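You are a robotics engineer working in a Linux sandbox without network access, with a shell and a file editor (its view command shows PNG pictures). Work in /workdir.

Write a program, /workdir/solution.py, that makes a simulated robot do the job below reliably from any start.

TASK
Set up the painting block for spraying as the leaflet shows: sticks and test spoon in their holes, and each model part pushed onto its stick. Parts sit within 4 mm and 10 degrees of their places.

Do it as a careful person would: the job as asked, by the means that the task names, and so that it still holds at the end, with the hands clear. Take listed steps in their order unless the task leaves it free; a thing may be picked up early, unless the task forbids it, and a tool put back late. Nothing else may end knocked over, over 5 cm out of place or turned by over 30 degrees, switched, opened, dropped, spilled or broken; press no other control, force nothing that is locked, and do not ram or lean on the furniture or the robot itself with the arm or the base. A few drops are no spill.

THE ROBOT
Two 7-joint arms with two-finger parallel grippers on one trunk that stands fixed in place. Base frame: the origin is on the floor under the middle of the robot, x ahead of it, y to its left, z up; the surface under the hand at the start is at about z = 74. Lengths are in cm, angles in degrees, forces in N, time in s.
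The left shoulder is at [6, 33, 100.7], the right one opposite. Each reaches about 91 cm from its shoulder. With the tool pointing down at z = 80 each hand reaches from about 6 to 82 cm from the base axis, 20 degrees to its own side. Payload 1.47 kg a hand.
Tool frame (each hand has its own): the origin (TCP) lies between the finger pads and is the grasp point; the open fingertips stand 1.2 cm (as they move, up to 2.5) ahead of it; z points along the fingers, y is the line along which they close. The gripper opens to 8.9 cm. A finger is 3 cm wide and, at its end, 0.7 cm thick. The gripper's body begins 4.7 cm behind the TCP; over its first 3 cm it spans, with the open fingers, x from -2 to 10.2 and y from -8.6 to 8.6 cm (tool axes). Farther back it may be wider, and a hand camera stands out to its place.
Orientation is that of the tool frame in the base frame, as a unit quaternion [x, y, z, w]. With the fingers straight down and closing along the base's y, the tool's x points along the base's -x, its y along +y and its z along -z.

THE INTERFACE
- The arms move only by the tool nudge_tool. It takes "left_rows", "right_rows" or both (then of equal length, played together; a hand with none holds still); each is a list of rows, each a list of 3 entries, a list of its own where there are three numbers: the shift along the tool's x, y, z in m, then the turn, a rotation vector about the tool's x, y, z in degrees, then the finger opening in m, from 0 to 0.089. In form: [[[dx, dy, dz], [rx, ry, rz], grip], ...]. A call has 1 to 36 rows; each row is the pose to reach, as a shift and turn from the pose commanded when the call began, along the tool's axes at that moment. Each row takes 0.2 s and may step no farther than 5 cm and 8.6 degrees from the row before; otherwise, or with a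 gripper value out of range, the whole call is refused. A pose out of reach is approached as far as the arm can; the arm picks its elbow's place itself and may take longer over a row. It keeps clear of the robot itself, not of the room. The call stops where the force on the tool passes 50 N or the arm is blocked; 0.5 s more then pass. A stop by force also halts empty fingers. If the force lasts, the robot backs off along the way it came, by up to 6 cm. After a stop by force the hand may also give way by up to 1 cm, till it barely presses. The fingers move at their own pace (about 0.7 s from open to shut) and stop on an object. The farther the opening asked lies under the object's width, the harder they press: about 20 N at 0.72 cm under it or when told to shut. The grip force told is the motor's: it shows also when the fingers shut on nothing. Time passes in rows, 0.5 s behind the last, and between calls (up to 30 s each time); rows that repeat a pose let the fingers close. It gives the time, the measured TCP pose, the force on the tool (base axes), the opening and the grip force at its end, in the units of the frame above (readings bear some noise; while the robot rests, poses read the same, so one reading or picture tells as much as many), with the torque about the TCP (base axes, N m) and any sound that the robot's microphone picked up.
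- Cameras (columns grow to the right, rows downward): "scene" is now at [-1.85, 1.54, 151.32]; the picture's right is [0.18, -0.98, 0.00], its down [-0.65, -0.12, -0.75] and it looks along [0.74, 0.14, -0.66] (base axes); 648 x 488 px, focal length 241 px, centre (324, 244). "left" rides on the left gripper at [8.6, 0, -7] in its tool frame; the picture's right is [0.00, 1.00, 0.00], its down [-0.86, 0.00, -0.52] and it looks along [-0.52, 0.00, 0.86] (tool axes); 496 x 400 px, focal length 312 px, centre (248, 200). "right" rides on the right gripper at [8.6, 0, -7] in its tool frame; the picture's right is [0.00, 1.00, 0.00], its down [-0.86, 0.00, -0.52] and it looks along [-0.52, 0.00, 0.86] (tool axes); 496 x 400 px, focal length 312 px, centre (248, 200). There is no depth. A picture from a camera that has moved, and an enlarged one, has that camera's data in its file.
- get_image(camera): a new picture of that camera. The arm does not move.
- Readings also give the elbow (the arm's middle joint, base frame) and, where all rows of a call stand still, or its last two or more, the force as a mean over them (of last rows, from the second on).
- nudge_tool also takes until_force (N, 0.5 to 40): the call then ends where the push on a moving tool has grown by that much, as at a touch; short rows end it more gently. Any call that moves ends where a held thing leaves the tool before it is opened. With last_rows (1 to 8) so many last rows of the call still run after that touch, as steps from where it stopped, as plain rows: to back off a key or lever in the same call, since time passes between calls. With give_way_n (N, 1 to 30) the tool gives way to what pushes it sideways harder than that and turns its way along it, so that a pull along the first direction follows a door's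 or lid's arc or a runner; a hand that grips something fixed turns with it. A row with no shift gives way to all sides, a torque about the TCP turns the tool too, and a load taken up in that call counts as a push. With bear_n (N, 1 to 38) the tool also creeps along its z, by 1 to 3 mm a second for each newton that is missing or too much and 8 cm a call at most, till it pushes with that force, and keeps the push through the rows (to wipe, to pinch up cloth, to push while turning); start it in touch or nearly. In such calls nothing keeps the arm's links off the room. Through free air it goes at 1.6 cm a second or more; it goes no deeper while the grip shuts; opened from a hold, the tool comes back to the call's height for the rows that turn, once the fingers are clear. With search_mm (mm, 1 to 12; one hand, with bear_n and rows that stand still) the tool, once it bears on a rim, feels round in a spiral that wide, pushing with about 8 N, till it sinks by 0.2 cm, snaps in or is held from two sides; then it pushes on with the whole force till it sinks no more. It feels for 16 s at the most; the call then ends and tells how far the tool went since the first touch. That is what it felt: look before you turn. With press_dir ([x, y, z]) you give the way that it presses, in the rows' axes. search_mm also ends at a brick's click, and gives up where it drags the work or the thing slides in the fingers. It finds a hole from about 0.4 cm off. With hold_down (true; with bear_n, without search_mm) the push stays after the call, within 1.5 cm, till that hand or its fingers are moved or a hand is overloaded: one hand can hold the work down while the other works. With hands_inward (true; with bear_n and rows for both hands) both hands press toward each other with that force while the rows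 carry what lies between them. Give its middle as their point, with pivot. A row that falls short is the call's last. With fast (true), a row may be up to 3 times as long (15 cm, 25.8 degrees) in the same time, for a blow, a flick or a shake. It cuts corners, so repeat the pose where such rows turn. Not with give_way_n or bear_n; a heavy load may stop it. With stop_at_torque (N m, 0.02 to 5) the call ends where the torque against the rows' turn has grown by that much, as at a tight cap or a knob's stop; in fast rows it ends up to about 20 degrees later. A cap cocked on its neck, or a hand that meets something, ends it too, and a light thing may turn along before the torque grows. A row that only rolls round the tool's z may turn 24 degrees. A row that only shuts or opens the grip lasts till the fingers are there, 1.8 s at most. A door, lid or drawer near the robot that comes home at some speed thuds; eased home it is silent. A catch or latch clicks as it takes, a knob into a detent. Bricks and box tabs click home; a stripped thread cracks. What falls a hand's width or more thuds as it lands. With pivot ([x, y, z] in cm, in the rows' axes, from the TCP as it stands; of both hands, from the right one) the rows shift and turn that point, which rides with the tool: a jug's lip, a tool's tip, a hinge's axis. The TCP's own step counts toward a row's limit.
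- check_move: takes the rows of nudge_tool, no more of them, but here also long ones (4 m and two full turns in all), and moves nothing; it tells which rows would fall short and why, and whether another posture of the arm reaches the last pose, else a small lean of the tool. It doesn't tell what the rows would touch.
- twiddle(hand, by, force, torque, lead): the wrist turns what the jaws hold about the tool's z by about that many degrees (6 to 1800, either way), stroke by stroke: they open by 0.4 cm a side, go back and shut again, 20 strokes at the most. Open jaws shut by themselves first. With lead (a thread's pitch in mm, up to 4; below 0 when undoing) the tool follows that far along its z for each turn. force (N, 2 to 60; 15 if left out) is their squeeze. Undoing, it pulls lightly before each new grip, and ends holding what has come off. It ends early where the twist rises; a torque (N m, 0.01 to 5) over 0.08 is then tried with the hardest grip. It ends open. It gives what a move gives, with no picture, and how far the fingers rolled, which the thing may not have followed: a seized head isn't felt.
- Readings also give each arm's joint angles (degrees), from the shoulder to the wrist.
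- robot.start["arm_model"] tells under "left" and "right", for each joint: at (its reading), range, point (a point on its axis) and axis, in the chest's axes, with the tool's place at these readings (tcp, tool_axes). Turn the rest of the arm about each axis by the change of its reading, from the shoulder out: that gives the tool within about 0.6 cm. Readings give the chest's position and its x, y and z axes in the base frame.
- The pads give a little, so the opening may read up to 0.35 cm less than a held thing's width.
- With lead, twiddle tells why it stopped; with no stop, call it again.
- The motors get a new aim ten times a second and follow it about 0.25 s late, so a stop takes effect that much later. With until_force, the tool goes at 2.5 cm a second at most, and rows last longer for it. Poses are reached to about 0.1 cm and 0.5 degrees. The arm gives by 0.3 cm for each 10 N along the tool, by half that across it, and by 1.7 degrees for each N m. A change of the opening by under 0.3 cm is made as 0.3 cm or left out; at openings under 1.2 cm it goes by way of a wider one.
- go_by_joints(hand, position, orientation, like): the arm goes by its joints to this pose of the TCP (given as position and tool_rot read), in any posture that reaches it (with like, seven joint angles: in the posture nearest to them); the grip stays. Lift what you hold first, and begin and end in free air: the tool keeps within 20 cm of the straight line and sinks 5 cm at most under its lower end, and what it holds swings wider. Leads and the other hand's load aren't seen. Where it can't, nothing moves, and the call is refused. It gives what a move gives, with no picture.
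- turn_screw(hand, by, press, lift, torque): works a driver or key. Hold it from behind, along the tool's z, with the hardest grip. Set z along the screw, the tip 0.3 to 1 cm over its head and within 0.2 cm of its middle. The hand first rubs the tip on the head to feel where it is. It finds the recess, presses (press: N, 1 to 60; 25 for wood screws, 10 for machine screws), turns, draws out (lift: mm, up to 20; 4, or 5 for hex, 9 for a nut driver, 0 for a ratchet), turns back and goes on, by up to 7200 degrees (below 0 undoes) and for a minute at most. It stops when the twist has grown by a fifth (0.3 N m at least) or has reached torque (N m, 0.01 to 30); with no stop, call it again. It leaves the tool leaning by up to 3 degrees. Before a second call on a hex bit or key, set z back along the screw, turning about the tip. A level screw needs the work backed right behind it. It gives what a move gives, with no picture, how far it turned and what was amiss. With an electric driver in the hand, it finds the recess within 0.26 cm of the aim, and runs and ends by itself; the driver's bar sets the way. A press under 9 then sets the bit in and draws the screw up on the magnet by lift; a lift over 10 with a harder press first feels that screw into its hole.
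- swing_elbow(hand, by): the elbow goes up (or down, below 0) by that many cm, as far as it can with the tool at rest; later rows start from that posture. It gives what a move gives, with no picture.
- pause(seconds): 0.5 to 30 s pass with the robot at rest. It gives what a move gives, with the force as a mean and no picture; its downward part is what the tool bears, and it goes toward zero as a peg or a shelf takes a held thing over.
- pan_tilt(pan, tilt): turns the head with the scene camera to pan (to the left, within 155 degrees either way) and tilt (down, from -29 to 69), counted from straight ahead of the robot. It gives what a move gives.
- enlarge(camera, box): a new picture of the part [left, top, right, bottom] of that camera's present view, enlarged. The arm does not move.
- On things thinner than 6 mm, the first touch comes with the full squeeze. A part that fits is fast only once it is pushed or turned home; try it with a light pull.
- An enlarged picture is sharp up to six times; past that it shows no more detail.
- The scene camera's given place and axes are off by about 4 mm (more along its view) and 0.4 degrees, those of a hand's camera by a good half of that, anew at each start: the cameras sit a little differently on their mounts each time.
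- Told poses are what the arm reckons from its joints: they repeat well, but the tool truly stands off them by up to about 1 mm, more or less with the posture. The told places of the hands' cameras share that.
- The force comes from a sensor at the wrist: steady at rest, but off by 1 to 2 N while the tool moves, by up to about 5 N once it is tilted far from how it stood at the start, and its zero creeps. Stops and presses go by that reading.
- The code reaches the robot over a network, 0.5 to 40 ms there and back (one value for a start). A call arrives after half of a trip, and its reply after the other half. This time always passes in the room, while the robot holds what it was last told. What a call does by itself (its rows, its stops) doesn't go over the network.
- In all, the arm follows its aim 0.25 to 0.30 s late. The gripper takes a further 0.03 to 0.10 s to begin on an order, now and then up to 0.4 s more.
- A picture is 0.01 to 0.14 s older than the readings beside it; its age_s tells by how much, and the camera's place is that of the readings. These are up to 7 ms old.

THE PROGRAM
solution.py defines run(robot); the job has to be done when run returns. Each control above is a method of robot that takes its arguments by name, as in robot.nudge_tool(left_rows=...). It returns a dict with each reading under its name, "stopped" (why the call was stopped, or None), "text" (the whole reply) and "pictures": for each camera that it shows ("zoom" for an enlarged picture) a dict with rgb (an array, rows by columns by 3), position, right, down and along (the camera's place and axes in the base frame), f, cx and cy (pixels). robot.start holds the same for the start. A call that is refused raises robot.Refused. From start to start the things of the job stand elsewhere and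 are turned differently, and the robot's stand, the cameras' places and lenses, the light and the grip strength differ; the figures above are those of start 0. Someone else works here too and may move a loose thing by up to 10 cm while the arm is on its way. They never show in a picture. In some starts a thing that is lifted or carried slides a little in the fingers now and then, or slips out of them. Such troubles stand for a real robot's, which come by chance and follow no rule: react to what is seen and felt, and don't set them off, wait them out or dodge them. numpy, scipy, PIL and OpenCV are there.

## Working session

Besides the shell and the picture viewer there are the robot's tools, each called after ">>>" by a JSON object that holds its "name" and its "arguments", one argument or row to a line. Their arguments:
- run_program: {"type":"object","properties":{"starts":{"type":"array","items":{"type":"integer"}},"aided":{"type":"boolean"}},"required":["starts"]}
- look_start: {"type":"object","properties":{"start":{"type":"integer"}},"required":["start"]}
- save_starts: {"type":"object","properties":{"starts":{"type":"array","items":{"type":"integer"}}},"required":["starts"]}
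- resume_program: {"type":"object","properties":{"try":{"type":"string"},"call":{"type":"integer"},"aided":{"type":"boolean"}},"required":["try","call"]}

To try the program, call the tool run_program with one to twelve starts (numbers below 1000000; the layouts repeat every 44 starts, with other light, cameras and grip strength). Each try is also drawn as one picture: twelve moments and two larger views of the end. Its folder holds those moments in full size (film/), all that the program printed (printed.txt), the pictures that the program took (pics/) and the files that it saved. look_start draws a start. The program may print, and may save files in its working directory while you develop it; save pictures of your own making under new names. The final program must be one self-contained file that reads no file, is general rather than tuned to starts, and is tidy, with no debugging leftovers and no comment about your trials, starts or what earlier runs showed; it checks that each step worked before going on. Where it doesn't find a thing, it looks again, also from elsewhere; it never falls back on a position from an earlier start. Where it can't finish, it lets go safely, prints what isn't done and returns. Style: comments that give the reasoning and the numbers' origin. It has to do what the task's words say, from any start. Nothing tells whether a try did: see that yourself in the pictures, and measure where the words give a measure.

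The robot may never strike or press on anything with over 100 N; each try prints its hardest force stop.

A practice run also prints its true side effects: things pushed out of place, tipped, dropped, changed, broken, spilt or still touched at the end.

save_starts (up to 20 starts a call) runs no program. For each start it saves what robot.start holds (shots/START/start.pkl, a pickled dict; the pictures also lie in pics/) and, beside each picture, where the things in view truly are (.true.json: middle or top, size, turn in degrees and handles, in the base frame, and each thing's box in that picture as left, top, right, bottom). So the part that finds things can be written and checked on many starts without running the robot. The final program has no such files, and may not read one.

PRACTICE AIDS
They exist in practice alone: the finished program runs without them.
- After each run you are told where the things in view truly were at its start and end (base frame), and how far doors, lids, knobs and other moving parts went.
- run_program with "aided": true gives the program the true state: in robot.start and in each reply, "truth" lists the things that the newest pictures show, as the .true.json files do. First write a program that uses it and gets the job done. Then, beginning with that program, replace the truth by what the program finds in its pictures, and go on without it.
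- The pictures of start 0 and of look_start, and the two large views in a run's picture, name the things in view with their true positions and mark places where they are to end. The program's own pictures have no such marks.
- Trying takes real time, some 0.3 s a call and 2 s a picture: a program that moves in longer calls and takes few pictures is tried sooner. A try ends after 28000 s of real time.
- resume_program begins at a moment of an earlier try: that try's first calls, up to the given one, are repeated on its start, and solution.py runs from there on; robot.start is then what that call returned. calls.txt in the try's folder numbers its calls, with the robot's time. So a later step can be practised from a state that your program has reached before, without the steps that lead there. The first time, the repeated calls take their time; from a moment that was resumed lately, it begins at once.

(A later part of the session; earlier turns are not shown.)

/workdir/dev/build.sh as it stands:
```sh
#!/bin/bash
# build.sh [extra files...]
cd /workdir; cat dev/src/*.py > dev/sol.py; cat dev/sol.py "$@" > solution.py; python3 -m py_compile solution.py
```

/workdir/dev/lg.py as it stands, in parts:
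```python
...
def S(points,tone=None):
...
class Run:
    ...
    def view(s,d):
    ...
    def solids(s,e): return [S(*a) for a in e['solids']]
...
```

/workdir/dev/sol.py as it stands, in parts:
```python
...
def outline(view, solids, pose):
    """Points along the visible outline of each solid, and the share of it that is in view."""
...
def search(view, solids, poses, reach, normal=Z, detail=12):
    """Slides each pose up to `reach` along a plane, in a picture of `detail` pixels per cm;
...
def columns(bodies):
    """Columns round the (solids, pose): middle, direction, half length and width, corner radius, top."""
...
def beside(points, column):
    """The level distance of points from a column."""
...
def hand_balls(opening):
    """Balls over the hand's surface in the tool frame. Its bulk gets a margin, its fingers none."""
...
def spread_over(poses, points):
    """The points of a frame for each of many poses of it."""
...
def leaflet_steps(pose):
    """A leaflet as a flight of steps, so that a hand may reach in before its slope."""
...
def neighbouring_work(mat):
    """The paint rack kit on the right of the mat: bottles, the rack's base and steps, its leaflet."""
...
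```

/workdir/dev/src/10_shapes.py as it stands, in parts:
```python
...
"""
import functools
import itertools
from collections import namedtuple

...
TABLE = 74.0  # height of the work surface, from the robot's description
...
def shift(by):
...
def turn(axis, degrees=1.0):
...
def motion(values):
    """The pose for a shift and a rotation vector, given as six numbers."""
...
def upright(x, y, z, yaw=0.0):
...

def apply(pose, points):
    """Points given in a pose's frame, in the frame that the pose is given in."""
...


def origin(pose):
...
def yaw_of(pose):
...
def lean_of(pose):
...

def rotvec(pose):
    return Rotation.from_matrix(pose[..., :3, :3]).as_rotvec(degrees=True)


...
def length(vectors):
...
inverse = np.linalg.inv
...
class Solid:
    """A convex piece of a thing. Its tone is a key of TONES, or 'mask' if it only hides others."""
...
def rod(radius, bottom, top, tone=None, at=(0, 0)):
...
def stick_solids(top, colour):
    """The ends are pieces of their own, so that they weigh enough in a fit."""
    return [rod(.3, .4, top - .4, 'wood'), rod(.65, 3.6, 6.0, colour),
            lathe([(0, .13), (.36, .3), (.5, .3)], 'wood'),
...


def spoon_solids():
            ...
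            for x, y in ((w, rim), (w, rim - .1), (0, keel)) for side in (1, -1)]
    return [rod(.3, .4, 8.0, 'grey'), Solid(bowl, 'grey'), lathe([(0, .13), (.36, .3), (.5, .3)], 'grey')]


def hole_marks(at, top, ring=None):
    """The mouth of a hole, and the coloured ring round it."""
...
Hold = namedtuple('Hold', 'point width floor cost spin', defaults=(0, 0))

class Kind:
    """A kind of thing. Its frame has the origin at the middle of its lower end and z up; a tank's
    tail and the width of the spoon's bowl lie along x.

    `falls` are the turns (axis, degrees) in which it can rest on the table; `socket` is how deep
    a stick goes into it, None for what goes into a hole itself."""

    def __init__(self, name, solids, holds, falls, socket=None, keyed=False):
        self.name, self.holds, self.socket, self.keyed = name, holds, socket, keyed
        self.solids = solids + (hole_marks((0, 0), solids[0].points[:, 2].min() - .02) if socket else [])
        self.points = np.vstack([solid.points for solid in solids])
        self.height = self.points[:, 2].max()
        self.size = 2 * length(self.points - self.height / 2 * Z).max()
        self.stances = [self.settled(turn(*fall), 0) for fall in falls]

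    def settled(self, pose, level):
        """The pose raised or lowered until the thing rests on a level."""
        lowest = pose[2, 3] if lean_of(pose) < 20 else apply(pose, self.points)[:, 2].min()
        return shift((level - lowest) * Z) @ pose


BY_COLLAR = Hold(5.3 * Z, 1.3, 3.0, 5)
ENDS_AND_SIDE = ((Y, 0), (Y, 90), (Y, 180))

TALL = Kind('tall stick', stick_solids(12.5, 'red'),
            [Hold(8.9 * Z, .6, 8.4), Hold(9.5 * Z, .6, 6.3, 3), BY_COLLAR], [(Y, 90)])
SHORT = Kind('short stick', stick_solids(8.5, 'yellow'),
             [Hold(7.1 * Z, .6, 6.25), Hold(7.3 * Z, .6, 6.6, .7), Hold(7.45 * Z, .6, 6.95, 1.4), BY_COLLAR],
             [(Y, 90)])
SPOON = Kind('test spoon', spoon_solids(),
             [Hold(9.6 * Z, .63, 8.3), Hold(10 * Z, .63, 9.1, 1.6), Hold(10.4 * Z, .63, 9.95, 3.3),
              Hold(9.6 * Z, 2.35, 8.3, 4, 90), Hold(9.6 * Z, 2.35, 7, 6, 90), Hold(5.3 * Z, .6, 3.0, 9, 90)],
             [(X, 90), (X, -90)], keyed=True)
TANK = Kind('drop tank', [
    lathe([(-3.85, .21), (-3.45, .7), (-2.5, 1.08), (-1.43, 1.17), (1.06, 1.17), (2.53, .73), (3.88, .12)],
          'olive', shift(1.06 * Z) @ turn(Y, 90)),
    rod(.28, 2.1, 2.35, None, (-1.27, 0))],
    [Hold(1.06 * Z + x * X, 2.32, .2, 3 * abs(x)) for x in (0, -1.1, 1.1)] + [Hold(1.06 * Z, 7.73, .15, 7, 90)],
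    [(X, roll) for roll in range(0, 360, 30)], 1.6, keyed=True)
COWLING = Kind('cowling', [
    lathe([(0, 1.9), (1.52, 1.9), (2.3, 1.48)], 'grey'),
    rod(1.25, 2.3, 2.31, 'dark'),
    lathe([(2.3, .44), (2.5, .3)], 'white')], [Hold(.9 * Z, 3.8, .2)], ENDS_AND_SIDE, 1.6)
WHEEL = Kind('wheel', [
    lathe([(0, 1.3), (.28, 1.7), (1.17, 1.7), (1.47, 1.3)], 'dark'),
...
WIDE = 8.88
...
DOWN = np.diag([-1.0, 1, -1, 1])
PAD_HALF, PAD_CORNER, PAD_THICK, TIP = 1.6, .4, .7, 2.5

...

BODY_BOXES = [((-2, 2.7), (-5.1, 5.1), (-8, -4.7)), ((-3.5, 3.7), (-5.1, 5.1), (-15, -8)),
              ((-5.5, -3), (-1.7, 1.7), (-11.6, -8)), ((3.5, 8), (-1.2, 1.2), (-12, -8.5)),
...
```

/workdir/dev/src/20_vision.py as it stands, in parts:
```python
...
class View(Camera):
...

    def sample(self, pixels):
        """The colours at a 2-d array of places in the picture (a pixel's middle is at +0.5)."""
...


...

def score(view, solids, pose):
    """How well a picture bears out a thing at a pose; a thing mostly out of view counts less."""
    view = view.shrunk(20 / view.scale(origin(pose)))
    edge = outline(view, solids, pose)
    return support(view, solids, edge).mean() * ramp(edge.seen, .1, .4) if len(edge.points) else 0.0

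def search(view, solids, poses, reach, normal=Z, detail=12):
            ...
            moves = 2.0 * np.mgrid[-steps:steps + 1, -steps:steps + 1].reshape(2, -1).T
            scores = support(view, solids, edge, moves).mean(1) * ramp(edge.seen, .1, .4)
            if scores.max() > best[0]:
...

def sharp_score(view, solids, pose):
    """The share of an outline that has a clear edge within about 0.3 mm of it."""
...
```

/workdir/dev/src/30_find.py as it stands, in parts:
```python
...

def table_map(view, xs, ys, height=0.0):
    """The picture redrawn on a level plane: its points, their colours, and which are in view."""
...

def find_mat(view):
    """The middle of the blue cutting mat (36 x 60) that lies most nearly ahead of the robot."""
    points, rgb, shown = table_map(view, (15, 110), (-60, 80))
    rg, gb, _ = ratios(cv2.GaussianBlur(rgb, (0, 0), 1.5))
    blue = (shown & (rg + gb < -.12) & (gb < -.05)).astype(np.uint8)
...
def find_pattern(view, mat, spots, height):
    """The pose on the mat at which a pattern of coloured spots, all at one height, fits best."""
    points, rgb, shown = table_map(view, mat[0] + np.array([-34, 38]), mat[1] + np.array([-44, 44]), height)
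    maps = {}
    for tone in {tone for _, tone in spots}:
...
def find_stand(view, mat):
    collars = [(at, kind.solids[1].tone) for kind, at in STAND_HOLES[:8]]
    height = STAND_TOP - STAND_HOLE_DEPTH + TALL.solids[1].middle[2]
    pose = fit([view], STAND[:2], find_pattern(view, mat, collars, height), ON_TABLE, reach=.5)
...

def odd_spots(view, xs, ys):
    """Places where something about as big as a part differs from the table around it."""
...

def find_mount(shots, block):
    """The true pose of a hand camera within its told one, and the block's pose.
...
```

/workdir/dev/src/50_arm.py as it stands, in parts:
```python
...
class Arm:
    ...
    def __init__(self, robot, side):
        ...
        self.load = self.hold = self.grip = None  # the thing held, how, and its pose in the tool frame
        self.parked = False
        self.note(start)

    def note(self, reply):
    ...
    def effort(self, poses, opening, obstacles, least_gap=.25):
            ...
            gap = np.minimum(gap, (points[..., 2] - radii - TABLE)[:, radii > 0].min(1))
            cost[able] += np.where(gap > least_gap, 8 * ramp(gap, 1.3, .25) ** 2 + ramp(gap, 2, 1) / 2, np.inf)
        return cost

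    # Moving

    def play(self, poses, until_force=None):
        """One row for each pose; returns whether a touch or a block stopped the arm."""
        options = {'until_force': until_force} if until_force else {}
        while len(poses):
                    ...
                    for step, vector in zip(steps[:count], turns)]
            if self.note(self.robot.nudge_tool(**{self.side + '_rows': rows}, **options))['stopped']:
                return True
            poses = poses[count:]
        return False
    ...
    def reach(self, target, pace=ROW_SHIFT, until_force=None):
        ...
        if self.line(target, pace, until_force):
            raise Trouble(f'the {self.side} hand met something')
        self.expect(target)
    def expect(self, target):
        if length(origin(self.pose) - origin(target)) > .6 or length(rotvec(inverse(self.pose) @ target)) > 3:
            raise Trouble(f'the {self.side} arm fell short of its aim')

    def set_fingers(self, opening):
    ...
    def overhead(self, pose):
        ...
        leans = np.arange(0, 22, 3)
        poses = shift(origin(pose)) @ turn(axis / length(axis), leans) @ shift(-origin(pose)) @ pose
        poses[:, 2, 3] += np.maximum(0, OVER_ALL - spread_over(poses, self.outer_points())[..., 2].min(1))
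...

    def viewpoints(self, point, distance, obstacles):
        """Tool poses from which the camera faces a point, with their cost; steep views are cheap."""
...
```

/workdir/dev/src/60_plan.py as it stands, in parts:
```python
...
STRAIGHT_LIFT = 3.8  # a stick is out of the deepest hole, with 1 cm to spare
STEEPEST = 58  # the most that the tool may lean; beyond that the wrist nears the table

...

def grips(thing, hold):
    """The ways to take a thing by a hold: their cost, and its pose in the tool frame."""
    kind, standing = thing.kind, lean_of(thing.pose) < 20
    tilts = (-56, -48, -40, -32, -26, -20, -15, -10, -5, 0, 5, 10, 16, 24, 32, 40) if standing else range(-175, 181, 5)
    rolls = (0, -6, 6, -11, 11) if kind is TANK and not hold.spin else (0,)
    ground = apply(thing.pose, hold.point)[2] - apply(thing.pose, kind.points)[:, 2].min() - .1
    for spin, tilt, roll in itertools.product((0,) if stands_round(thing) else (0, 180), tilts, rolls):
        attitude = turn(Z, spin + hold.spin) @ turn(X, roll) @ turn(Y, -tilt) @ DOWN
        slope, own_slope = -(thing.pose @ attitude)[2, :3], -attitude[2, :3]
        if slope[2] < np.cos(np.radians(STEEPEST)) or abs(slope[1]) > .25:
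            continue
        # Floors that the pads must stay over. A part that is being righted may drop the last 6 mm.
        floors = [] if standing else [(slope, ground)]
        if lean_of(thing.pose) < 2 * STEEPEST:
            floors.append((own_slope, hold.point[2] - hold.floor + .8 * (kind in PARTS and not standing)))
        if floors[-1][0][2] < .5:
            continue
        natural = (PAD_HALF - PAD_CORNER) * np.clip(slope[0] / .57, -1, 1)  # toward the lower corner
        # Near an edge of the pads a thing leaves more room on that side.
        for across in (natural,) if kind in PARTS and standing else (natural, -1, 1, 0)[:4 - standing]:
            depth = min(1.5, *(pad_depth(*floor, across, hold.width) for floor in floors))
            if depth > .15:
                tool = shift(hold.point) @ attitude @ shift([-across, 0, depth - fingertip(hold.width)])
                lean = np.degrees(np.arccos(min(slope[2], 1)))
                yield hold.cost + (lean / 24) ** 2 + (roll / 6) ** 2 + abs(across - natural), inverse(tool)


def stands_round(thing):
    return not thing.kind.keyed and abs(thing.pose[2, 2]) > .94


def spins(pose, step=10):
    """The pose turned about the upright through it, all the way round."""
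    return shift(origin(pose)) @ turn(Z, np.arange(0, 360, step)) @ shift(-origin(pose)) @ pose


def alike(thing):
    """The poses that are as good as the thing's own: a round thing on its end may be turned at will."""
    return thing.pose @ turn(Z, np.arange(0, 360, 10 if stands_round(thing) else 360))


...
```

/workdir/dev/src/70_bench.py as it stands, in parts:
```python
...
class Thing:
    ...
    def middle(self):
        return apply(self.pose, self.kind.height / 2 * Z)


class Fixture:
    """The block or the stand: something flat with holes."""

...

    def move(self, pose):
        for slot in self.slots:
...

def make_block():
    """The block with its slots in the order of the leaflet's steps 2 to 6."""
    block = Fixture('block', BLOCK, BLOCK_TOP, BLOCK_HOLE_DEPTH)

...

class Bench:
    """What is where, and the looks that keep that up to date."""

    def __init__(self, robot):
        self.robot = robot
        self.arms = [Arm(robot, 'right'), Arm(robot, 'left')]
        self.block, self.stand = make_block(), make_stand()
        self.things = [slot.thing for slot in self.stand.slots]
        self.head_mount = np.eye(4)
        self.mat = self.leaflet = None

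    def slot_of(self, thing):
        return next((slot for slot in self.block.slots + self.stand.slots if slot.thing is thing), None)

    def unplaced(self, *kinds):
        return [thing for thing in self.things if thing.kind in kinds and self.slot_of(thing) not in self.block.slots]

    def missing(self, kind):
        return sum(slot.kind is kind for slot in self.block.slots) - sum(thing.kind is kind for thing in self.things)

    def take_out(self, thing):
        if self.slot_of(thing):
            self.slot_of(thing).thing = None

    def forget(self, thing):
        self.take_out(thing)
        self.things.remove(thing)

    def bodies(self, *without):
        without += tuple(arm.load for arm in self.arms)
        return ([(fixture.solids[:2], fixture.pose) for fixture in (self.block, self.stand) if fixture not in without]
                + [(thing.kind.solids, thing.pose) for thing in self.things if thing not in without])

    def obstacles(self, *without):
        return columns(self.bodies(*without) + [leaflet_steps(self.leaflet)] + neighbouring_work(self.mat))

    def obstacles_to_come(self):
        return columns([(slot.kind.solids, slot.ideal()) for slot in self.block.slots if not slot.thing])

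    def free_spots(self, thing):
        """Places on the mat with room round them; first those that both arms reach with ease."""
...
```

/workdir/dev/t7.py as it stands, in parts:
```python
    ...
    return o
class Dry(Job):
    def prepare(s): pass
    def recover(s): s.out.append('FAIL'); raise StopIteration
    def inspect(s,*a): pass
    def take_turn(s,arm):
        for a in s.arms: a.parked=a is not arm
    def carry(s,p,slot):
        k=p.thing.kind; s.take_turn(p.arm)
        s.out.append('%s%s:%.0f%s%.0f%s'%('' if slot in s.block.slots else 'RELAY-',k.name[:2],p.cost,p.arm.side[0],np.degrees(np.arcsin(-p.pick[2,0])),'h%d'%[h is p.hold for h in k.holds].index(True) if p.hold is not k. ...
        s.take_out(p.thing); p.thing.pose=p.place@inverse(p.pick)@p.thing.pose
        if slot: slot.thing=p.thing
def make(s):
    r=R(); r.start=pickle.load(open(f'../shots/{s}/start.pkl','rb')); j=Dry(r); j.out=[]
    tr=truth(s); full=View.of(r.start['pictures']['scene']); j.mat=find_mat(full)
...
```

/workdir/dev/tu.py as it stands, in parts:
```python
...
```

View /tmp/m.png

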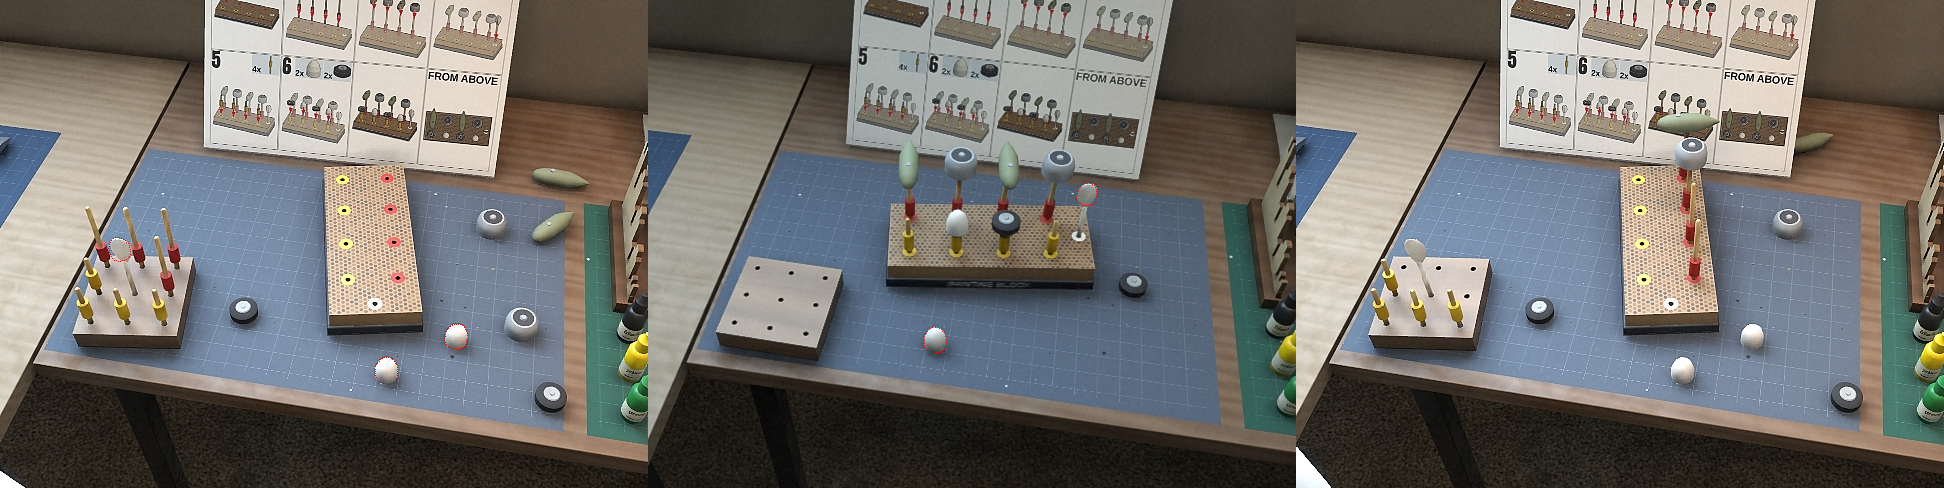

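```bash
cd /workdir/dev; cat > a.py <<'E'
import re,glob,numpy as np,collections
D=collections.defaultdict(list); S=collections.defaultdict(list)
for f in sorted(glob.glob('../runs/017_*/printed.txt')):
    pick='';touched=0
    for l in open(f):
        if 'PICK' in l: pick=l;touched=0
        if 'touch' in l: touched=1
        if 'no longer' in l: pick=''
        m=re.search(r'locate ([a-z ]+) ([\d.]+).*off \[(.*?)\] ?(.*)',l)
        if m and "'block'" in pick and touched:
            o=np.array(m[3].split(),float); D[m[1]].append('%.2f/%+.2f%s'%(np.hypot(*o[:2]),o[2],'/'+m[4] if m[4] else ''))
        m=re.search(r'locate ([a-z ]+) ([\d.]+)',l)
        if m: S[m[1]].append(float(m[2]))
for k,v in D.items(): print(k,*v)
for k,v in S.items(): print(k,len(v),np.sort(v)[:12],np.median(v))
from lg import *
for run,n in (('017_start1',231),('017_start11',208),('017_start15',197),('017_start15',655)):
    r=Run(run); e=[e for e in r.fits if e['n']==n][0]; v=r.view(e['views'][0]); S_=r.solids(e); print(len(outline(v,S_,e['out']).points))
E
OMP_NUM_THREADS=1 python3 a.py; grep -n "cowling" ../runs/017_start15/printed.txt | sed -n 1,7p | cut -c1-160;  grep -n "cowling" ../runs/017_start6/printed.txt | sed -n 1,5p | cut -c1-160
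```

```text
drop tank 0.44/-0.01/-0.1 0.09/+0.07/0.1 0.22/+0.09/-0.1 0.24/+0.04/-0.0 0.04/+0.07/0.2 0.17/+0.04/-0.0 0.20/+0.05/0.2 0.07/+0.02/-0.2 0.08/+0.05/0.0 0.08/+0.05/0.3 0.24/+0.07/-0.3 0.12/+0.06/-0.1 0.28/+0.06/-0.3 0.26/+0.12/-0.1
cowling 0.31/+0.04 0.28/+0.04 0.34/+0.07 0.12/+0.09 0.40/+0.04 0.25/+0.05 0.23/+0.12 0.34/+0.05 0.28/+0.07 0.35/+0.04 0.23/+0.08 0.33/+0.01 0.26/+0.07 0.21/+0.07 0.28/+0.08
wheel 0.26/-0.07 0.17/-0.09 0.09/-0.00 0.23/-0.05 0.14/-0.10 0.23/-0.04 0.19/-0.05
spinner 0.13/+0.08 0.15/+0.05 0.16/+0.06 0.13/+0.05 0.07/+0.07 0.22/+0.04 0.09/+0.04 0.15/+0.05 0.13/+0.02
test spoon 0.01/-0.00/4.3 0.03/+0.00/-2.7 0.02/+0.00/-1.4 0.03/+0.00/-3.4 0.07/-0.00/-0.2
tall stick 157 [0.   0.   0.   0.   0.   0.   0.   0.17 0.19 0.2  0.28 0.42] 0.71
drop tank 74 [0.65 0.74 0.75 0.75 0.75 0.76 0.76 0.76 0.77 0.77 0.78 0.78] 0.81
cowling 64 [0.03 0.08 0.66 0.66 0.66 0.66 0.66 0.67 0.67 0.72 0.72 0.72] 0.76
test spoon 50 [0.39 0.42 0.43 0.46 0.48 0.52 0.53 0.55 0.57 0.58 0.58 0.59] 0.66
short stick 110 [0.   0.   0.   0.   0.   0.03 0.32 0.32 0.35 0.42 0.54 0.58] 0.71
wheel 69 [0.68 0.68 0.68 0.69 0.74 0.76 0.76 0.76 0.76 0.77 0.77 0.77] 0.79
spinner 50 [0.09 0.09 0.09 0.11 0.11 0.11 0.11 0.11 0.63 0.66 0.7  0.71] 0.79
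133
141
85
129
55:[151 271s] PICK cowling [52.85  2.42 74.  ] left cost 0.2 tilt -10 w 3.8 -> ('block', 'cowling 1') cpu 60
56:[153 277s]   locate cowling 0.75 err [0.   0.05 0.06] tilt 0.0/0
57:[156 280s]   locate cowling 0.03 err [ 1.3   7.45 -0.04] tilt 0.0/0
58:[156 280s] cowling 1: the cowling is no longer where it was
61:[162 291s] PICK cowling [51.55 -5.26 74.  ] left cost 0.7 tilt -10 w 3.8 -> ('block', 'cowling 1') cpu 80
62:[165 317s]   locate cowling 0.79 err [ 0.   -0.03  0.06] tilt 0.0/0
63:[168 319s]   locate cowling 0.75 err [-0.01 -0.02  0.07] tilt 0.0/0
5:[32 66s] PICK cowling [80.21 12.25 74.  ] left cost 1.3 tilt -20 w 3.8 -> ('TABLE', array([52.1 ,  8.97, 76.93])) cpu 28
6:[34 93s]   locate cowling 0.79 err [28.62 12.12  0.05] tilt 0.0/0
7:[37 96s]   locate cowling 0.08 err [28.62 12.12  0.05] tilt 0.0/0
8:[37 96s] clearing the way: the cowling is no longer where it was
61:[161 301s] PICK cowling [51.69  0.12 74.  ] left cost 0.0 tilt -5 w 3.8 -> ('block', 'cowling 1') cpu 77
```

```bash
cd /workdir/dev; cp -r src src_v2; cat > ed.py <<'E'
def sub(f, *pairs):
    s = open('/workdir/dev/' + f).read()
    for a, b in zip(pairs[::2], pairs[1::2]):
        assert s.count(a) == 1, (s.count(a), a)
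        s = s.replace(a, b)
    open('/workdir/dev/' + f, 'w').write(s)
def between(f, a, b, new):
    s = open('/workdir/dev/' + f).read()
    assert s.count(a) == 1, a
    i = s.index(a); j = s.index(b, i + 1) if b else len(s)
    open('/workdir/dev/' + f, 'w').write(s[:i] + new + s[j:])
E
cat > a.py <<'E'
from ed import *
f='src/10_shapes.py'
sub(f,"[rod(.3, .4, top - .4, 'wood'), rod(.65, 3.6, 6.0, colour),","[rod(.65, 3.6, 6.0, colour), rod(.3, .4, top - .4, 'wood'),",
"[rod(.3, .4, 8.0, 'grey'), Solid(bowl, 'grey'), lathe","[Solid(bowl, 'grey'), rod(.3, .4, 8.0, 'grey'), lathe")
between(f,"class Kind:","TANK = Kind",'''class Kind:
    """A kind of thing. Its frame has the origin at the middle of its lower end and z up; a tank's
    tail and the width of the spoon's bowl lie along x. Its first solid is its bulk.

    `falls` are the turns (axis, degrees) in which it may come to rest; `socket` is how deep
    a stick goes into it, None for what goes into a hole itself."""

    def __init__(self, name, solids, holds, falls, socket=None, keyed=False):
        self.name, self.holds, self.socket, self.keyed = name, holds, socket, keyed
        self.solids = solids + (hole_marks((0, 0), solids[0].points[:, 2].min() - .02) if socket else [])
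        self.points = np.vstack([solid.points for solid in solids])
        self.height = self.points[:, 2].max()
        self.size = 2 * length(self.points - self.height / 2 * Z).max()
        self.stances = [self.settled(turn(*fall) @ shift(-solids[0].middle * Z), 0) for fall in falls]

    def lowest(self, pose):
        """The height of the lowest point. A tank has a flat to stand on, which its solid leaves out."""
        return pose[2, 3] if stands(pose) else apply(pose, self.points)[:, 2].min()

    def settled(self, pose, level):
        return shift((level - self.lowest(pose)) * Z) @ pose


BY_COLLAR = Hold(5.3 * Z, 1.3, 3.0, 5)
ENDS_AND_SIDE = ((Y, 0), (Y, 90), (Y, 180))
SLANTS = range(30, 151, 10)  # a long thing may fall flat, or lean on something

TALL = Kind('tall stick', stick_solids(12.5, 'red'),
            [Hold(8.9 * Z, .6, 8.4), Hold(9.5 * Z, .6, 6.3, 3), BY_COLLAR], [(Y, a) for a in SLANTS])
SHORT = Kind('short stick', stick_solids(8.5, 'yellow'),
             [Hold(7.1 * Z, .6, 6.25), Hold(7.3 * Z, .6, 6.6, .7), Hold(7.45 * Z, .6, 6.95, 1.4), BY_COLLAR],
             [(Y, a) for a in SLANTS])
SPOON = Kind('test spoon', spoon_solids(),
             [Hold(9.6 * Z, .63, 8.3), Hold(10 * Z, .63, 9.1, 1.6), Hold(10.4 * Z, .63, 9.95, 3.3),
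              Hold(9.6 * Z, 2.35, 8.3, 4, 90), Hold(9.6 * Z, 2.35, 7, 6, 90), Hold(5.3 * Z, .6, 3.0, 9, 90)],
             [(side * X, a) for a in SLANTS for side in (1, -1)], keyed=True)
''')
sub(f,'''def rotvec(pose):''','''def stands(pose):
    return lean_of(pose) < 20


def rotvec(pose):''')
f='src/20_vision.py'
sub(f,'''    def sample(self, pixels):''','''    def moved(self, change):
        """The same picture, had the camera and all that it saw stood elsewhere."""
        hiding = [(solids, change @ pose) for solids, pose in self.hiding]
        return View(self.raw, change @ self.pose, self.f, self.centre, hiding)

    def sample(self, pixels):''',
'''def score(view, solids, pose):
    """How well a picture bears out a thing at a pose; a thing mostly out of view counts less."""''',
'''def in_sight(edge):
    """Whether enough of an outline is in view to judge by, from 0 to 1."""
    return max(ramp(edge.seen, .1, .4), ramp(len(edge.points), 60, 120))


def score(view, solids, pose):
    """How well a picture bears out a thing at a pose; a thing mostly out of view counts less."""''',
"mean() * ramp(edge.seen, .1, .4) if","mean() * in_sight(edge) if",
".mean(1) * ramp(edge.seen, .1, .4)",".mean(1) * in_sight(edge)")
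between(f,"def sharp_score",None,'''def evidence(views, solids, pose):
    """A finer measure than score, to choose between fits: the share of the outline that has a clear
    edge within about 0.3 mm, over the quarter that chance gives. What is hidden earns nothing."""
    total = 0
    for view in views:
        edge = outline(view, solids, pose)
        if len(edge.points) >= 10:
            window = max(.05 * view.scale(edge.points.mean(0)), 1.5)
            offsets, weight = edge_offsets(view, solids, edge, window)
            total += (np.mean(weight * np.exp(-2 * (offsets / window) ** 2)) - .25) * edge.seen
    return total / len(views)


def likeliest(views, solids, poses, count):
    return sorted(poses, key=lambda pose: -sum(score(view, solids, pose) for view in views))[:count]


def best_fit(views, solids, prior, spread, frame, starts):
    """Like fit, but from the likeliest few of several starts (motions in `frame`), since a fit
    may catch on the wrong side of a thin stick or on the dots of the cardboard."""
    poses = [frame @ motion(np.array(start, float)) @ inverse(frame) @ prior for start in starts]
    small = [view.shrunk(20 / view.scale(origin(prior))) for view in views]
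    poses = [fit(views, solids, pose, spread, frame, prior, .15)
             for pose in [prior] + likeliest(small, solids, poses, 4)]
    return max(poses, key=lambda pose: evidence(views, solids, pose))
''')
E
python3 a.py; ./build.sh dev/wrap.py; cat > t12.py <<'E'
# in-hand fits, one view against two; tip error judged by truth centre + hole
from lg import *
KS=[TALL,SHORT,SPOON,TANK,COWLING,WHEEL,SPINNER]
def kind_of(e):
    P=np.vstack([p for p,_ in e['solids']]); return min(KS,key=lambda k:abs(k.height-P[:,2].max())+abs(k.points[:,0].max()-P[:,0].max()))
def pairs(r):
    g={}
    for e in r.fits:
        if e['who']=='check_grip': g.setdefault(e['n'],[]).append(e)
    ns=sorted(g)
    for a,b in zip(ns,ns[1:]):
        if b-a==4 and g[a][0]['views'][0]['pose'][2,3]>g[b][0]['views'][0]['pose'][2,3]+1: yield g[a][0],g[b][0]
near = [(x, 0, 0, 0, a, 0) for x in (-.3, 0, .3) for a in (-3, -1.5, 0, 1.5, 3)]
def est(views,kind,pose,frame):
    solids=[Solid(s.points, None if s.tone in ('white','grey') else s.tone) for s in kind.solids]
    zs=(-.8,-.4,0,.4) if kind.socket else (0,)
    far = [(x, 0, z, 0, a, 0) for x in (-.7, -.35, 0, .35, .7) for z in zs for a in np.arange(-12, 13, 4 if kind.socket else 1.5)]
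    k=best_fit(views,solids,pose,(.15,.06,.05,.6,2,2),frame,near); s=best_fit(views,solids,pose,(.3,.06,.3 if kind.socket else .05,.6,6,2),frame,far)
    return k,s,evidence(views,solids,k),evidence(views,solids,s)
if __name__=='__main__':
  np.set_printoptions(precision=2,suppress=True)
  for name in sys.argv[1:]:
    r=Run(name)
    for a,b in pairs(r):
        kind=kind_of(a)
        if kind.socket: continue
        A,B=r.view(a['views'][0]),r.view(b['views'][0]); ch=B.pose@inverse(A.pose)
        h=[e for e in r.fits if e['n']==b['n']-1][-1]; B.hiding=B.hiding[:1]+r.view(h['views'][0]).hiding[2:]
        k1,s1,e1,f1=est([A],kind,a['prior'],a['frame']); p1=ch@(s1 if f1>e1+.06 else k1)
        k,s,e,f=est([B,A.moved(ch)],kind,p1,b['frame'])
        loc=lambda p:(inverse(b['frame'])@p)[:2,3]
        m=[m for m in r.moves if m['n']==b['n']+2][0]
        print(name[9:],b['n'],kind.name[:6],'tip vs 2view: prior',loc(ch@a['prior'])-loc(k),'A',loc(p1)-loc(k),'oldB',loc(b['out'])-loc(k),'slid',loc(s)-loc(k),'ev %.2f %+.2f | %.2f %+.2f'%(e1,f1-e1,e,f-e),flush=True)
E
export OMP_NUM_THREADS=1; (python3 t12.py 017_start1 017_start6 > /tmp/o1 &  python3 t12.py 017_start11 017_start19 017_start10 > /tmp/o2; wait); cat /tmp/o1 /tmp/o2
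```

```text
1 49 tall s tip vs 2view: prior [ 0.04 -0.01] A [-0.01 -0.  ] oldB [-0. -0.] slid [-0.03 -0.  ] ev 0.15 -0.01 | 0.17 -0.01
1 72 tall s tip vs 2view: prior [-0.12  0.07] A [ 0. -0.] oldB [-0.19 -0.01] slid [-0.02 -0.  ] ev 0.27 -0.01 | 0.25 -0.01
1 95 tall s tip vs 2view: prior [0.   0.02] A [-0.02 -0.01] oldB [-0.15 -0.01] slid [-0.02  0.  ] ev 0.28 -0.00 | 0.26 +0.00
1 118 tall s tip vs 2view: prior [-0.15  0.03] A [-0.04 -0.01] oldB [-0.13 -0.01] slid [-0. -0.] ev 0.30 +0.00 | 0.26 +0.00
1 239 test s tip vs 2view: prior [0.15 0.08] A [-0.02 -0.01] oldB [-0.5  -0.03] slid [-0.02 -0.01] ev 0.30 +0.02 | 0.32 -0.04
1 275 test s tip vs 2view: prior [-0.01  0.1 ] A [0. 0.] oldB [-0.41 -0.02] slid [-0. -0.] ev 0.40 -0.05 | 0.36 +0.00
1 312 test s tip vs 2view: prior [-0.01  0.02] A [ 0. -0.] oldB [0.01 0.  ] slid [ 0. -0.] ev 0.36 -0.00 | 0.34 +0.00
1 344 test s tip vs 2view: prior [0.26 0.06] A [-0.02 -0.  ] oldB [-0.48 -0.04] slid [-0.02 -0.  ] ev 0.23 +0.09 | 0.31 -0.02
1 376 short  tip vs 2view: prior [ 0.16 -0.02] A [-0.12 -0.01] oldB [ 0. -0.] slid [-0. -0.] ev 0.20 -0.00 | 0.21 -0.01
1 401 short  tip vs 2view: prior [-0.04 -0.02] A [-0.02 -0.01] oldB [0.04 0.01] slid [0. 0.] ev 0.27 +0.00 | 0.23 +0.00
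1 424 short  tip vs 2view: prior [-0.    0.03] A [-0.02  0.  ] oldB [ 0.01 -0.  ] slid [ 0. -0.] ev 0.28 -0.00 | 0.26 -0.00
1 447 short  tip vs 2view: prior [0.09 0.06] A [-0.01  0.01] oldB [-0.   -0.01] slid [ 0. -0.] ev 0.28 -0.00 | 0.27 -0.00
6 61 tall s tip vs 2view: prior [ 0.1  -0.01] A [-0.   -0.01] oldB [-0.01  0.  ] slid [-0. -0.] ev 0.29 -0.00 | 0.29 +0.00
6 84 tall s tip vs 2view: prior [-0.02  0.04] A [-0.01 -0.01] oldB [-0.07 -0.01] slid [0. 0.] ev 0.20 +0.03 | 0.24 +0.00
6 109 tall s tip vs 2view: prior [0.08 0.03] A [ 0.07 -0.03] oldB [-0.01 -0.01] slid [-0.  0.] ev 0.20 -0.01 | 0.21 +0.00
6 133 tall s tip vs 2view: prior [0.03 0.02] A [ 0.   -0.01] oldB [-0.02  0.  ] slid [0. 0.] ev 0.19 +0.00 | 0.21 +0.01
6 269 test s tip vs 2view: prior [-0.04  0.14] A [0.01 0.01] oldB [-0.28  0.01] slid [-0.  0.] ev 0.24 -0.03 | 0.40 +0.01
6 297 short  tip vs 2view: prior [-0.09  0.02] A [-0.02  0.01] oldB [ 0.02 -0.03] slid [ 0. -0.] ev 0.29 +0.00 | 0.22 +0.00
6 320 short  tip vs 2view: prior [0.02 0.03] A [-0.  0.] oldB [-0.36 -0.02] slid [ 0. -0.] ev 0.25 +0.01 | 0.23 +0.00
6 357 short  tip vs 2view: prior [-0.1   0.08] A [-0.02 -0.01] oldB [ 0.09 -0.02] slid [0. 0.] ev 0.30 +0.00 | 0.23 +0.00
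6 380 short  tip vs 2view: prior [ 0.12 -0.08] A [-0.01 -0.  ] oldB [-0.  0.] slid [ 0. -0.] ev 0.27 -0.00 | 0.26 -0.00
11 51 tall s tip vs 2view: prior [ 0.17 -0.02] A [-0.01 -0.  ] oldB [-0.08  0.01] slid [0. 0.] ev 0.32 -0.00 | 0.31 +0.00
11 74 tall s tip vs 2view: prior [ 0.01 -0.02] A [-0.01 -0.  ] oldB [-0.01  0.01] slid [0. 0.] ev 0.28 +0.00 | 0.27 -0.00
11 97 tall s tip vs 2view: prior [0.05 0.03] A [-0.  0.] oldB [-0.01  0.  ] slid [-0.  0.] ev 0.26 -0.00 | 0.26 +0.00
11 120 tall s tip vs 2view: prior [0.03 0.06] A [-0.02  0.  ] oldB [-0.32 -0.07] slid [ 0. -0.] ev 0.14 -0.01 | 0.15 -0.00
11 319 test s tip vs 2view: prior [ 0.08 -0.03] A [ 0.02 -0.  ] oldB [-0.27 -0.04] slid [ 0. -0.] ev 0.28 +0.00 | 0.31 +0.00
11 350 test s tip vs 2view: prior [-0.01 -0.05] A [ 0.01 -0.  ] oldB [-0.31 -0.02] slid [-0. -0.] ev 0.33 +0.01 | 0.33 +0.00
19 87 tall s tip vs 2view: prior [-0.1   0.03] A [-0.03  0.  ] oldB [-0.05  0.01] slid [-0.  0.] ev 0.29 +0.00 | 0.31 -0.00
19 110 tall s tip vs 2view: prior [0.01 0.05] A [-0.01 -0.01] oldB [-0.02  0.  ] slid [-0.  0.] ev 0.35 -0.00 | 0.37 +0.00
19 133 tall s tip vs 2view: prior [ 0.01 -0.09] A [-0.   -0.01] oldB [-0.01  0.  ] slid [ 0. -0.] ev 0.34 +0.00 | 0.35 +0.01
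19 156 tall s tip vs 2view: prior [-0.02  0.12] A [-0.02  0.  ] oldB [ 0. -0.] slid [-0.01  0.  ] ev 0.36 -0.00 | 0.37 +0.00
19 301 test s tip vs 2view: prior [ 0.05 -0.01] A [ 0.01 -0.  ] oldB [-0.02  0.  ] slid [0. 0.] ev 0.29 -0.01 | 0.31 +0.00
19 324 short  tip vs 2view: prior [-0.09 -0.03] A [-0.01  0.01] oldB [ 0.06 -0.02] slid [ 0. -0.] ev 0.34 +0.00 | 0.26 -0.00
19 348 short  tip vs 2view: prior [ 0.   -0.08] A [-0.02 -0.01] oldB [0.   0.01] slid [-0.  0.] ev 0.26 -0.00 | 0.17 -0.00
19 371 short  tip vs 2view: prior [-0.12  0.02] A [-0.    0.01] oldB [ 0.08 -0.02] slid [0. 0.] ev 0.32 -0.00 | 0.23 -0.00
19 417 short  tip vs 2view: prior [ 0.02 -0.04] A [ 0.02 -0.01] oldB [ 0.02 -0.03] slid [ 0.01 -0.  ] ev 0.08 +0.00 | 0.07 -0.00
10 74 tall s tip vs 2view: prior [-0.08 -0.06] A [-0.02  0.01] oldB [0.01 0.01] slid [-0.01  0.  ] ev 0.20 +0.02 | 0.28 +0.00
10 97 tall s tip vs 2view: prior [ 0.12 -0.07] A [0.02 0.  ] oldB [-0.01  0.  ] slid [ 0. -0.] ev 0.25 +0.00 | 0.27 -0.00
10 121 tall s tip vs 2view: prior [ 0.04 -0.11] A [-0.01  0.02] oldB [-0.03  0.03] slid [ 0. -0.] ev 0.10 -0.01 | 0.22 -0.00
10 145 tall s tip vs 2view: prior [-0.1  -0.05] A [0.01 0.01] oldB [0.02 0.01] slid [0. 0.] ev 0.09 +0.01 | 0.18 +0.01
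10 284 test s tip vs 2view: prior [ 0.6  -0.05] A [-0. -0.] oldB [0. 0.] slid [0. 0.] ev 0.43 -0.00 | 0.41 -0.00
10 310 test s tip vs 2view: prior [0.01 0.06] A [0.01 0.  ] oldB [-0.02  0.  ] slid [ 0.01 -0.  ] ev 0.44 +0.00 | 0.43 -0.01
10 333 short  tip vs 2view: prior [-0.06  0.1 ] A [-0.02 -0.02] oldB [ 0.05 -0.  ] slid [-0.01 -0.  ] ev 0.30 +0.00 | 0.28 +0.00
10 359 short  tip vs 2view: prior [-0.06 -0.12] A [-0. -0.] oldB [-0.02  0.  ] slid [-0. -0.] ev 0.25 +0.00 | 0.26 +0.01
10 382 short  tip vs 2view: prior [-0.2  -0.01] A [-0.02  0.01] oldB [ 0.09 -0.03] slid [0. 0.] ev 0.31 +0.00 | 0.24 +0.00
10 411 short  tip vs 2view: prior [ 0.13 -0.02] A [-0.01 -0.  ] oldB [-0.    0.01] slid [-0.  0.] ev 0.23 -0.01 | 0.26 -0.00
```

```bash
cd /workdir/dev; cat > a.py <<'E'
from ed import *
sub('src/10_shapes.py',"import functools\n","import copy\nimport functools\n","from collections import namedtuple","from collections import Counter, namedtuple",
"for fall in falls]\n","for fall in falls]\n        self.flat_stances = [stance for stance, (_, angle) in zip(self.stances, falls) if angle % 90 == 0]\n",
"SLANTS = range(30, 151, 10)  # a long thing may fall flat, or lean on something","SLANTS = (0, *range(20, 161, 10))  # a long thing may drop into a hole, lean on something or lie flat",
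"[(side * X, a) for a in SLANTS for side in (1, -1)]","[(side * X, a) for a in SLANTS for side in (1, -1)][1:]",
'''    def settled(self, pose, level):''','''    def on_end(self, pose):
        """Whether it is round and has its axis upright, so that its turn doesn't matter."""
        return not self.keyed and abs(pose[2, 2]) > .94

    def settled(self, pose, level):''',
'''def apply(pose, points):''','''def about(point, change):
    """A change of pose, with its turn taken about a point."""
    return shift(point) @ change @ shift(-point)


def apply(pose, points):''')
sub('src/20_vision.py','''    def sample(self, pixels):''','''    def behind(self, bodies):
        view = copy.copy(self)
        view.hiding = self.hiding + bodies
        return view

    def sample(self, pixels):''')
f='src/30_find.py'
between(f,"def table_map","def find_mat",'''def grid(xs, ys, height=0.0):
    cells = np.mgrid[xs[0]:xs[1]:CELL, ys[0]:ys[1]:CELL]
    return np.dstack([*cells, np.full(cells.shape[1:], TABLE + height)])


def redrawn(view, points):
    """The picture as a map: the colours of a grid's points, and which of them are in view."""
    pixels = view.project(points)
    return view.sample(pixels), view.shows(pixels)


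''')
sub(f,"    points, rgb, shown = table_map(view, (15, 110), (-60, 80))\n","    points = grid((15, 110), (-60, 80))\n    rgb, shown = redrawn(view, points)\n",
"    points, rgb, shown = table_map(view, mat[0] + np.array([-34, 38]), mat[1] + np.array([-44, 44]), height)\n",
"    points = grid(mat[0] + np.array([-34, 38]), mat[1] + np.array([-44, 44]), height)\n    rgb, shown = redrawn(view, points)\n",
"kind.solids[1].tone","kind.solids[0].tone","TALL.solids[1].middle","TALL.solids[0].middle")
between(f,"def odd_spots","def find_mount",'''def odd_spots(view, surface):
    """The points of a grid over which something about as big as a part differs from its surroundings."""
    rgb, shown = redrawn(view, surface + Z)
    ground = cv2.medianBlur(rgb.astype(np.uint8), 45).astype(np.float32)
    odd = cv2.GaussianBlur((ramp(contrast(rgb - ground, ground), .1, .3) * shown).astype(np.float32), (0, 0), 4)
    points = surface[::2, ::2].reshape(-1, 3)
    odd = odd[::2, ::2].ravel() * ~covered(view.eye, points + Z, view.hiding)
    spots = []
    while odd.max() > .35 and len(spots) < 120:
        spots.append(points[odd.argmax()])
        odd[length(points - spots[-1]) < 2.4] = 0
    return spots


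def headings(kind, stance):
    """A stance turned every way, in steps that move the thing's ends by about 1 cm."""
    return turn(Z, np.arange(0, 360, 360 if kind.on_end(stance) else 15 if kind.size < 8 else 8)) @ stance


def find_loose(view, spots, kind, stances):
    """(score, pose) of whatever looks like a kind in one of the stances near one of the spots."""
    found = []
    for spot, stance in itertools.product(spots, stances):
        rough, pose = search(view, kind.solids, shift(spot) @ headings(kind, stance), 2, detail=8)
        if rough > .4:
            pose = fit([view], kind.solids, pose, ON_TABLE)
            # Seen from afar, the spoon's bowl passes for a spinner that stands behind it.
            if not covered(view.eye, apply(pose, [kind.solids[0].middle]), view.hiding):
                found.append((score(view, kind.solids, pose), pose))
    return sorted(found, key=lambda item: -item[0])


def find_fallen(views, kind, point):
    """The pose of a thing that has its bulk near a point, from pictures taken from several sides:
    the first tells on which ray it lies, the others where on that ray and in which stance."""
    solids, bulk = kind.solids, kind.solids[0].middle
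    small = [view.shrunk(10 / view.scale(point)) for view in views]
    for reach in (4, 1):
        ray = (point - views[0].eye) / length(point - views[0].eye)
        along = shift(np.arange(-1.5 * reach, 1.5 * reach, .3)[:, None] * ray)
        poses = []
        for stance in kind.stances:
            starts = shift(point - apply(stance, bulk)) @ headings(kind, stance)
            poses += likeliest(small[1:], solids, along @ search(small[0], solids, starts, reach)[1], 1)
        poses = [fit(views, solids, pose, (1, 1, 1, 10, 10, 10), shift(apply(pose, bulk)), reach=.4)
                 for pose in likeliest(small, solids, poses, 12 // reach)]
        pose = max(poses, key=lambda pose: evidence(views, solids, pose))
        point = apply(pose, bulk)
    if abs(pose[2, 2]) > .94:  # it stands on an end
        return about(point, turn(np.degrees(np.cross(pose[:3, 2], np.sign(pose[2, 2]) * Z)))) @ pose
    # A round thing is given a level y axis, along which the fingers can close.
    return pose if kind.keyed else pose @ turn(Z, np.degrees(np.arctan2(pose[2, 1], pose[2, 0])))


''')
f='src/50_arm.py'
sub(f,"        self.parked = False\n        self.note(start)","        self.parked = False\n        self.snags = []  # tool poses at which something went wrong\n        self.note(start)",
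'''            cost[able] += np.where(gap > least_gap, 8 * ramp(gap, 1.3, .25) ** 2 + ramp(gap, 2, 1) / 2, np.inf)
''','''            cost[able] += np.where(gap > least_gap, 8 * ramp(gap, 1.3, .25) ** 2 + ramp(gap, 2, 1) / 2, np.inf)
            # Fingers that meet the table before their load does have to let it drop the rest.
            drop = np.maximum(TABLE - points[..., 2].min(1), 0)
            cost[able] += np.where(drop < .9, 6 * drop, np.inf)
        for snag in self.snags:
            off = inverse(snag) @ poses
            cost += 4 * (length(origin(off)) < 8) * (length(rotvec(off)) < 25)
''',
'''            if self.note(self.robot.nudge_tool(**{self.side + '_rows': rows}, **options))['stopped']:
                return True
''','''            reply = self.note(self.robot.nudge_tool(**{self.side + '_rows': rows}, **options))
            if self.load and not self.holds():
                raise Trouble(f'the {self.load.kind.name} has left the fingers')
            if reply['stopped']:
                return True
''',
'''            raise Trouble(f'the {self.side} hand met something')''','''            self.give_up(target, f'the {self.side} hand met something')''',
'''            raise Trouble(f'the {self.side} arm fell short of its aim')
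''','''            self.give_up(target, f'the {self.side} arm fell short of its aim')

    def give_up(self, target, text):
        self.snags.append(target)
        raise Trouble(text)
''',
"poses = shift(origin(pose)) @ turn(axis / length(axis), leans) @ shift(-origin(pose)) @ pose","poses = about(origin(pose), turn(axis / length(axis), leans)) @ pose")
between(f,"    def viewpoints",None,'''    def viewpoints(self, point, distances, obstacles):
        """Tool poses from which the camera faces a point, with their cost; steep, near views are cheap."""
        cameras = np.array([shift(point) @ turn(Z, heading) @ turn(Y, slant) @ DOWN @ upright(0, 0, -distance, roll)
                            for distance in distances for slant in (8, 25, 42)
                            for heading in range(0, 360, 45) for roll in range(0, 360, 30)])
        poses = cameras @ inverse(HAND_CAMERA)
        cost = self.effort(poses, WIDE, obstacles) + length(origin(poses) - point) / 4
        cost += 8 * (1 + cameras[:, 2, 2]) + 2 * (1 + poses[:, 2, 2])
        able = np.isfinite(cost) & (spread_over(poses, hand_balls(WIDE)[0])[..., 2].min(1) > OVER_ALL)
        return poses[able], cost[able]
''')
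between('src/60_plan.py',"def grips",None,'''def grips(thing, hold):
    """The ways to take a thing by a hold: their cost, and its pose in the tool frame."""
    kind, standing = thing.kind, stands(thing.pose)
    if not standing and kind in (TALL, SHORT) and hold is not BY_COLLAR:
        return
    spins = (0,) if kind.on_end(thing.pose) else (0, 180)
    rolls = (0, -6, 6, -11, 11) if kind is TANK and standing and not hold.spin else (0,)
    floor = hold.floor if standing else kind.lowest(thing.pose) + .05
    height = apply(np.eye(4) if standing else thing.pose, hold.point)[2] - floor
    for spin, tilt, roll in itertools.product(spins, TILTS if standing else range(0, 360, 6), rolls):
        attitude = turn(Z, spin + hold.spin) @ turn(X, roll) @ turn(Y, -tilt) @ DOWN
        slope = -(attitude if standing else thing.pose @ attitude)[2, :3]
        lean = np.degrees(np.arccos(min(slope[2], 1)))
        if lean > STEEPEST or abs(slope[1]) > .25:
            continue
        natural = (PAD_HALF - PAD_CORNER) * np.clip(slope[0] / .57, -1, 1)  # toward the lower corner
        # Near an edge of the pads a thing leaves more room on that side.
        for across in (natural,) if kind in PARTS and standing else (natural, -1, 1) if standing else (natural, 0):
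            deepest = min(1.5, pad_depth(slope, height, across, hold.width))
            for depth in {deepest} if standing else {deepest, min(deepest, .7), min(deepest, .33)}:
                held = inverse(shift(hold.point) @ attitude @ shift([-across, 0, depth - fingertip(hold.width)]))
                if depth > .15 and apply(held, kind.points)[:, 2].min() > PALM + .4:
                    cost = hold.cost + (lean / 24) ** 2 + (roll / 6) ** 2 + abs(across - natural)
                    yield cost + 3 * (min(deepest, .9) - min(depth, .9)), held


def alike(thing):
    """The poses that are as good as the thing's own: a round thing on its end may be turned at will."""
    return thing.pose @ turn(Z, np.arange(0, 360, 10 if thing.kind.on_end(thing.pose) else 360))


def tool_costs(arm, poses, held, opening, obstacles):
    """The cost of having a thing at each pose (columns) in each grip (rows), and of lifting it from there."""
    tools = poses @ inverse(held)[:, None]
    cost = np.full(tools.shape[:2], np.inf)
    able = (tools[..., 2, 2] < -np.cos(np.radians(STEEPEST))) & (np.abs(tools[..., 2, 1]) < .3)
    if able.any():
        cost[able] = arm.effort(tools[able], min(opening, WIDE), obstacles)
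    able = np.isfinite(cost)
    if able.any():
        cost[able] += arm.strain(*arm.solve(shift(STRAIGHT_LIFT * Z) @ tools[able]))
    return cost


def plan_moves(arms, things, goals, obstacles, limit=np.inf, onward=0):
    """For each of some things in one stance, the cheapest way for one hand to take it to one of the
    goal poses, each of which adds its `onward` cost. Ways that cost over `limit`, or clearly more
    than the best of all, are not looked for."""
    sources = np.concatenate([alike(thing) for thing in things])
    batches, size = [], max(800 // (len(goals) + len(sources) + 6), 1)
    for hold in things[0].kind.holds:
        options = sorted(grips(things[0], hold), key=lambda option: option[0])
        for arm, first in itertools.product(arms, range(0, len(options), size)):
            cost, held = map(np.array, zip(*options[first:first + size]))
            batches.append((cost + arm.parked / 2, held, arm, hold))
    plans = [NO_PLAN] * len(things)
    for cost, held, arm, hold in sorted(batches, key=lambda batch: batch[0][0]):
        if cost[0] + np.min(onward) >= limit - .3:
            break
        picking = np.zeros((len(cost), len(sources), len(PICK_SLACKS)))
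        placing = np.zeros((len(cost), len(goals))) + onward
        for poses in sorted((goals, sources), key=len):  # the side with fewer poses rules out most grips sooner
            able = cost + picking.min((1, 2)) + placing.min(1) < limit
            if poses is goals:
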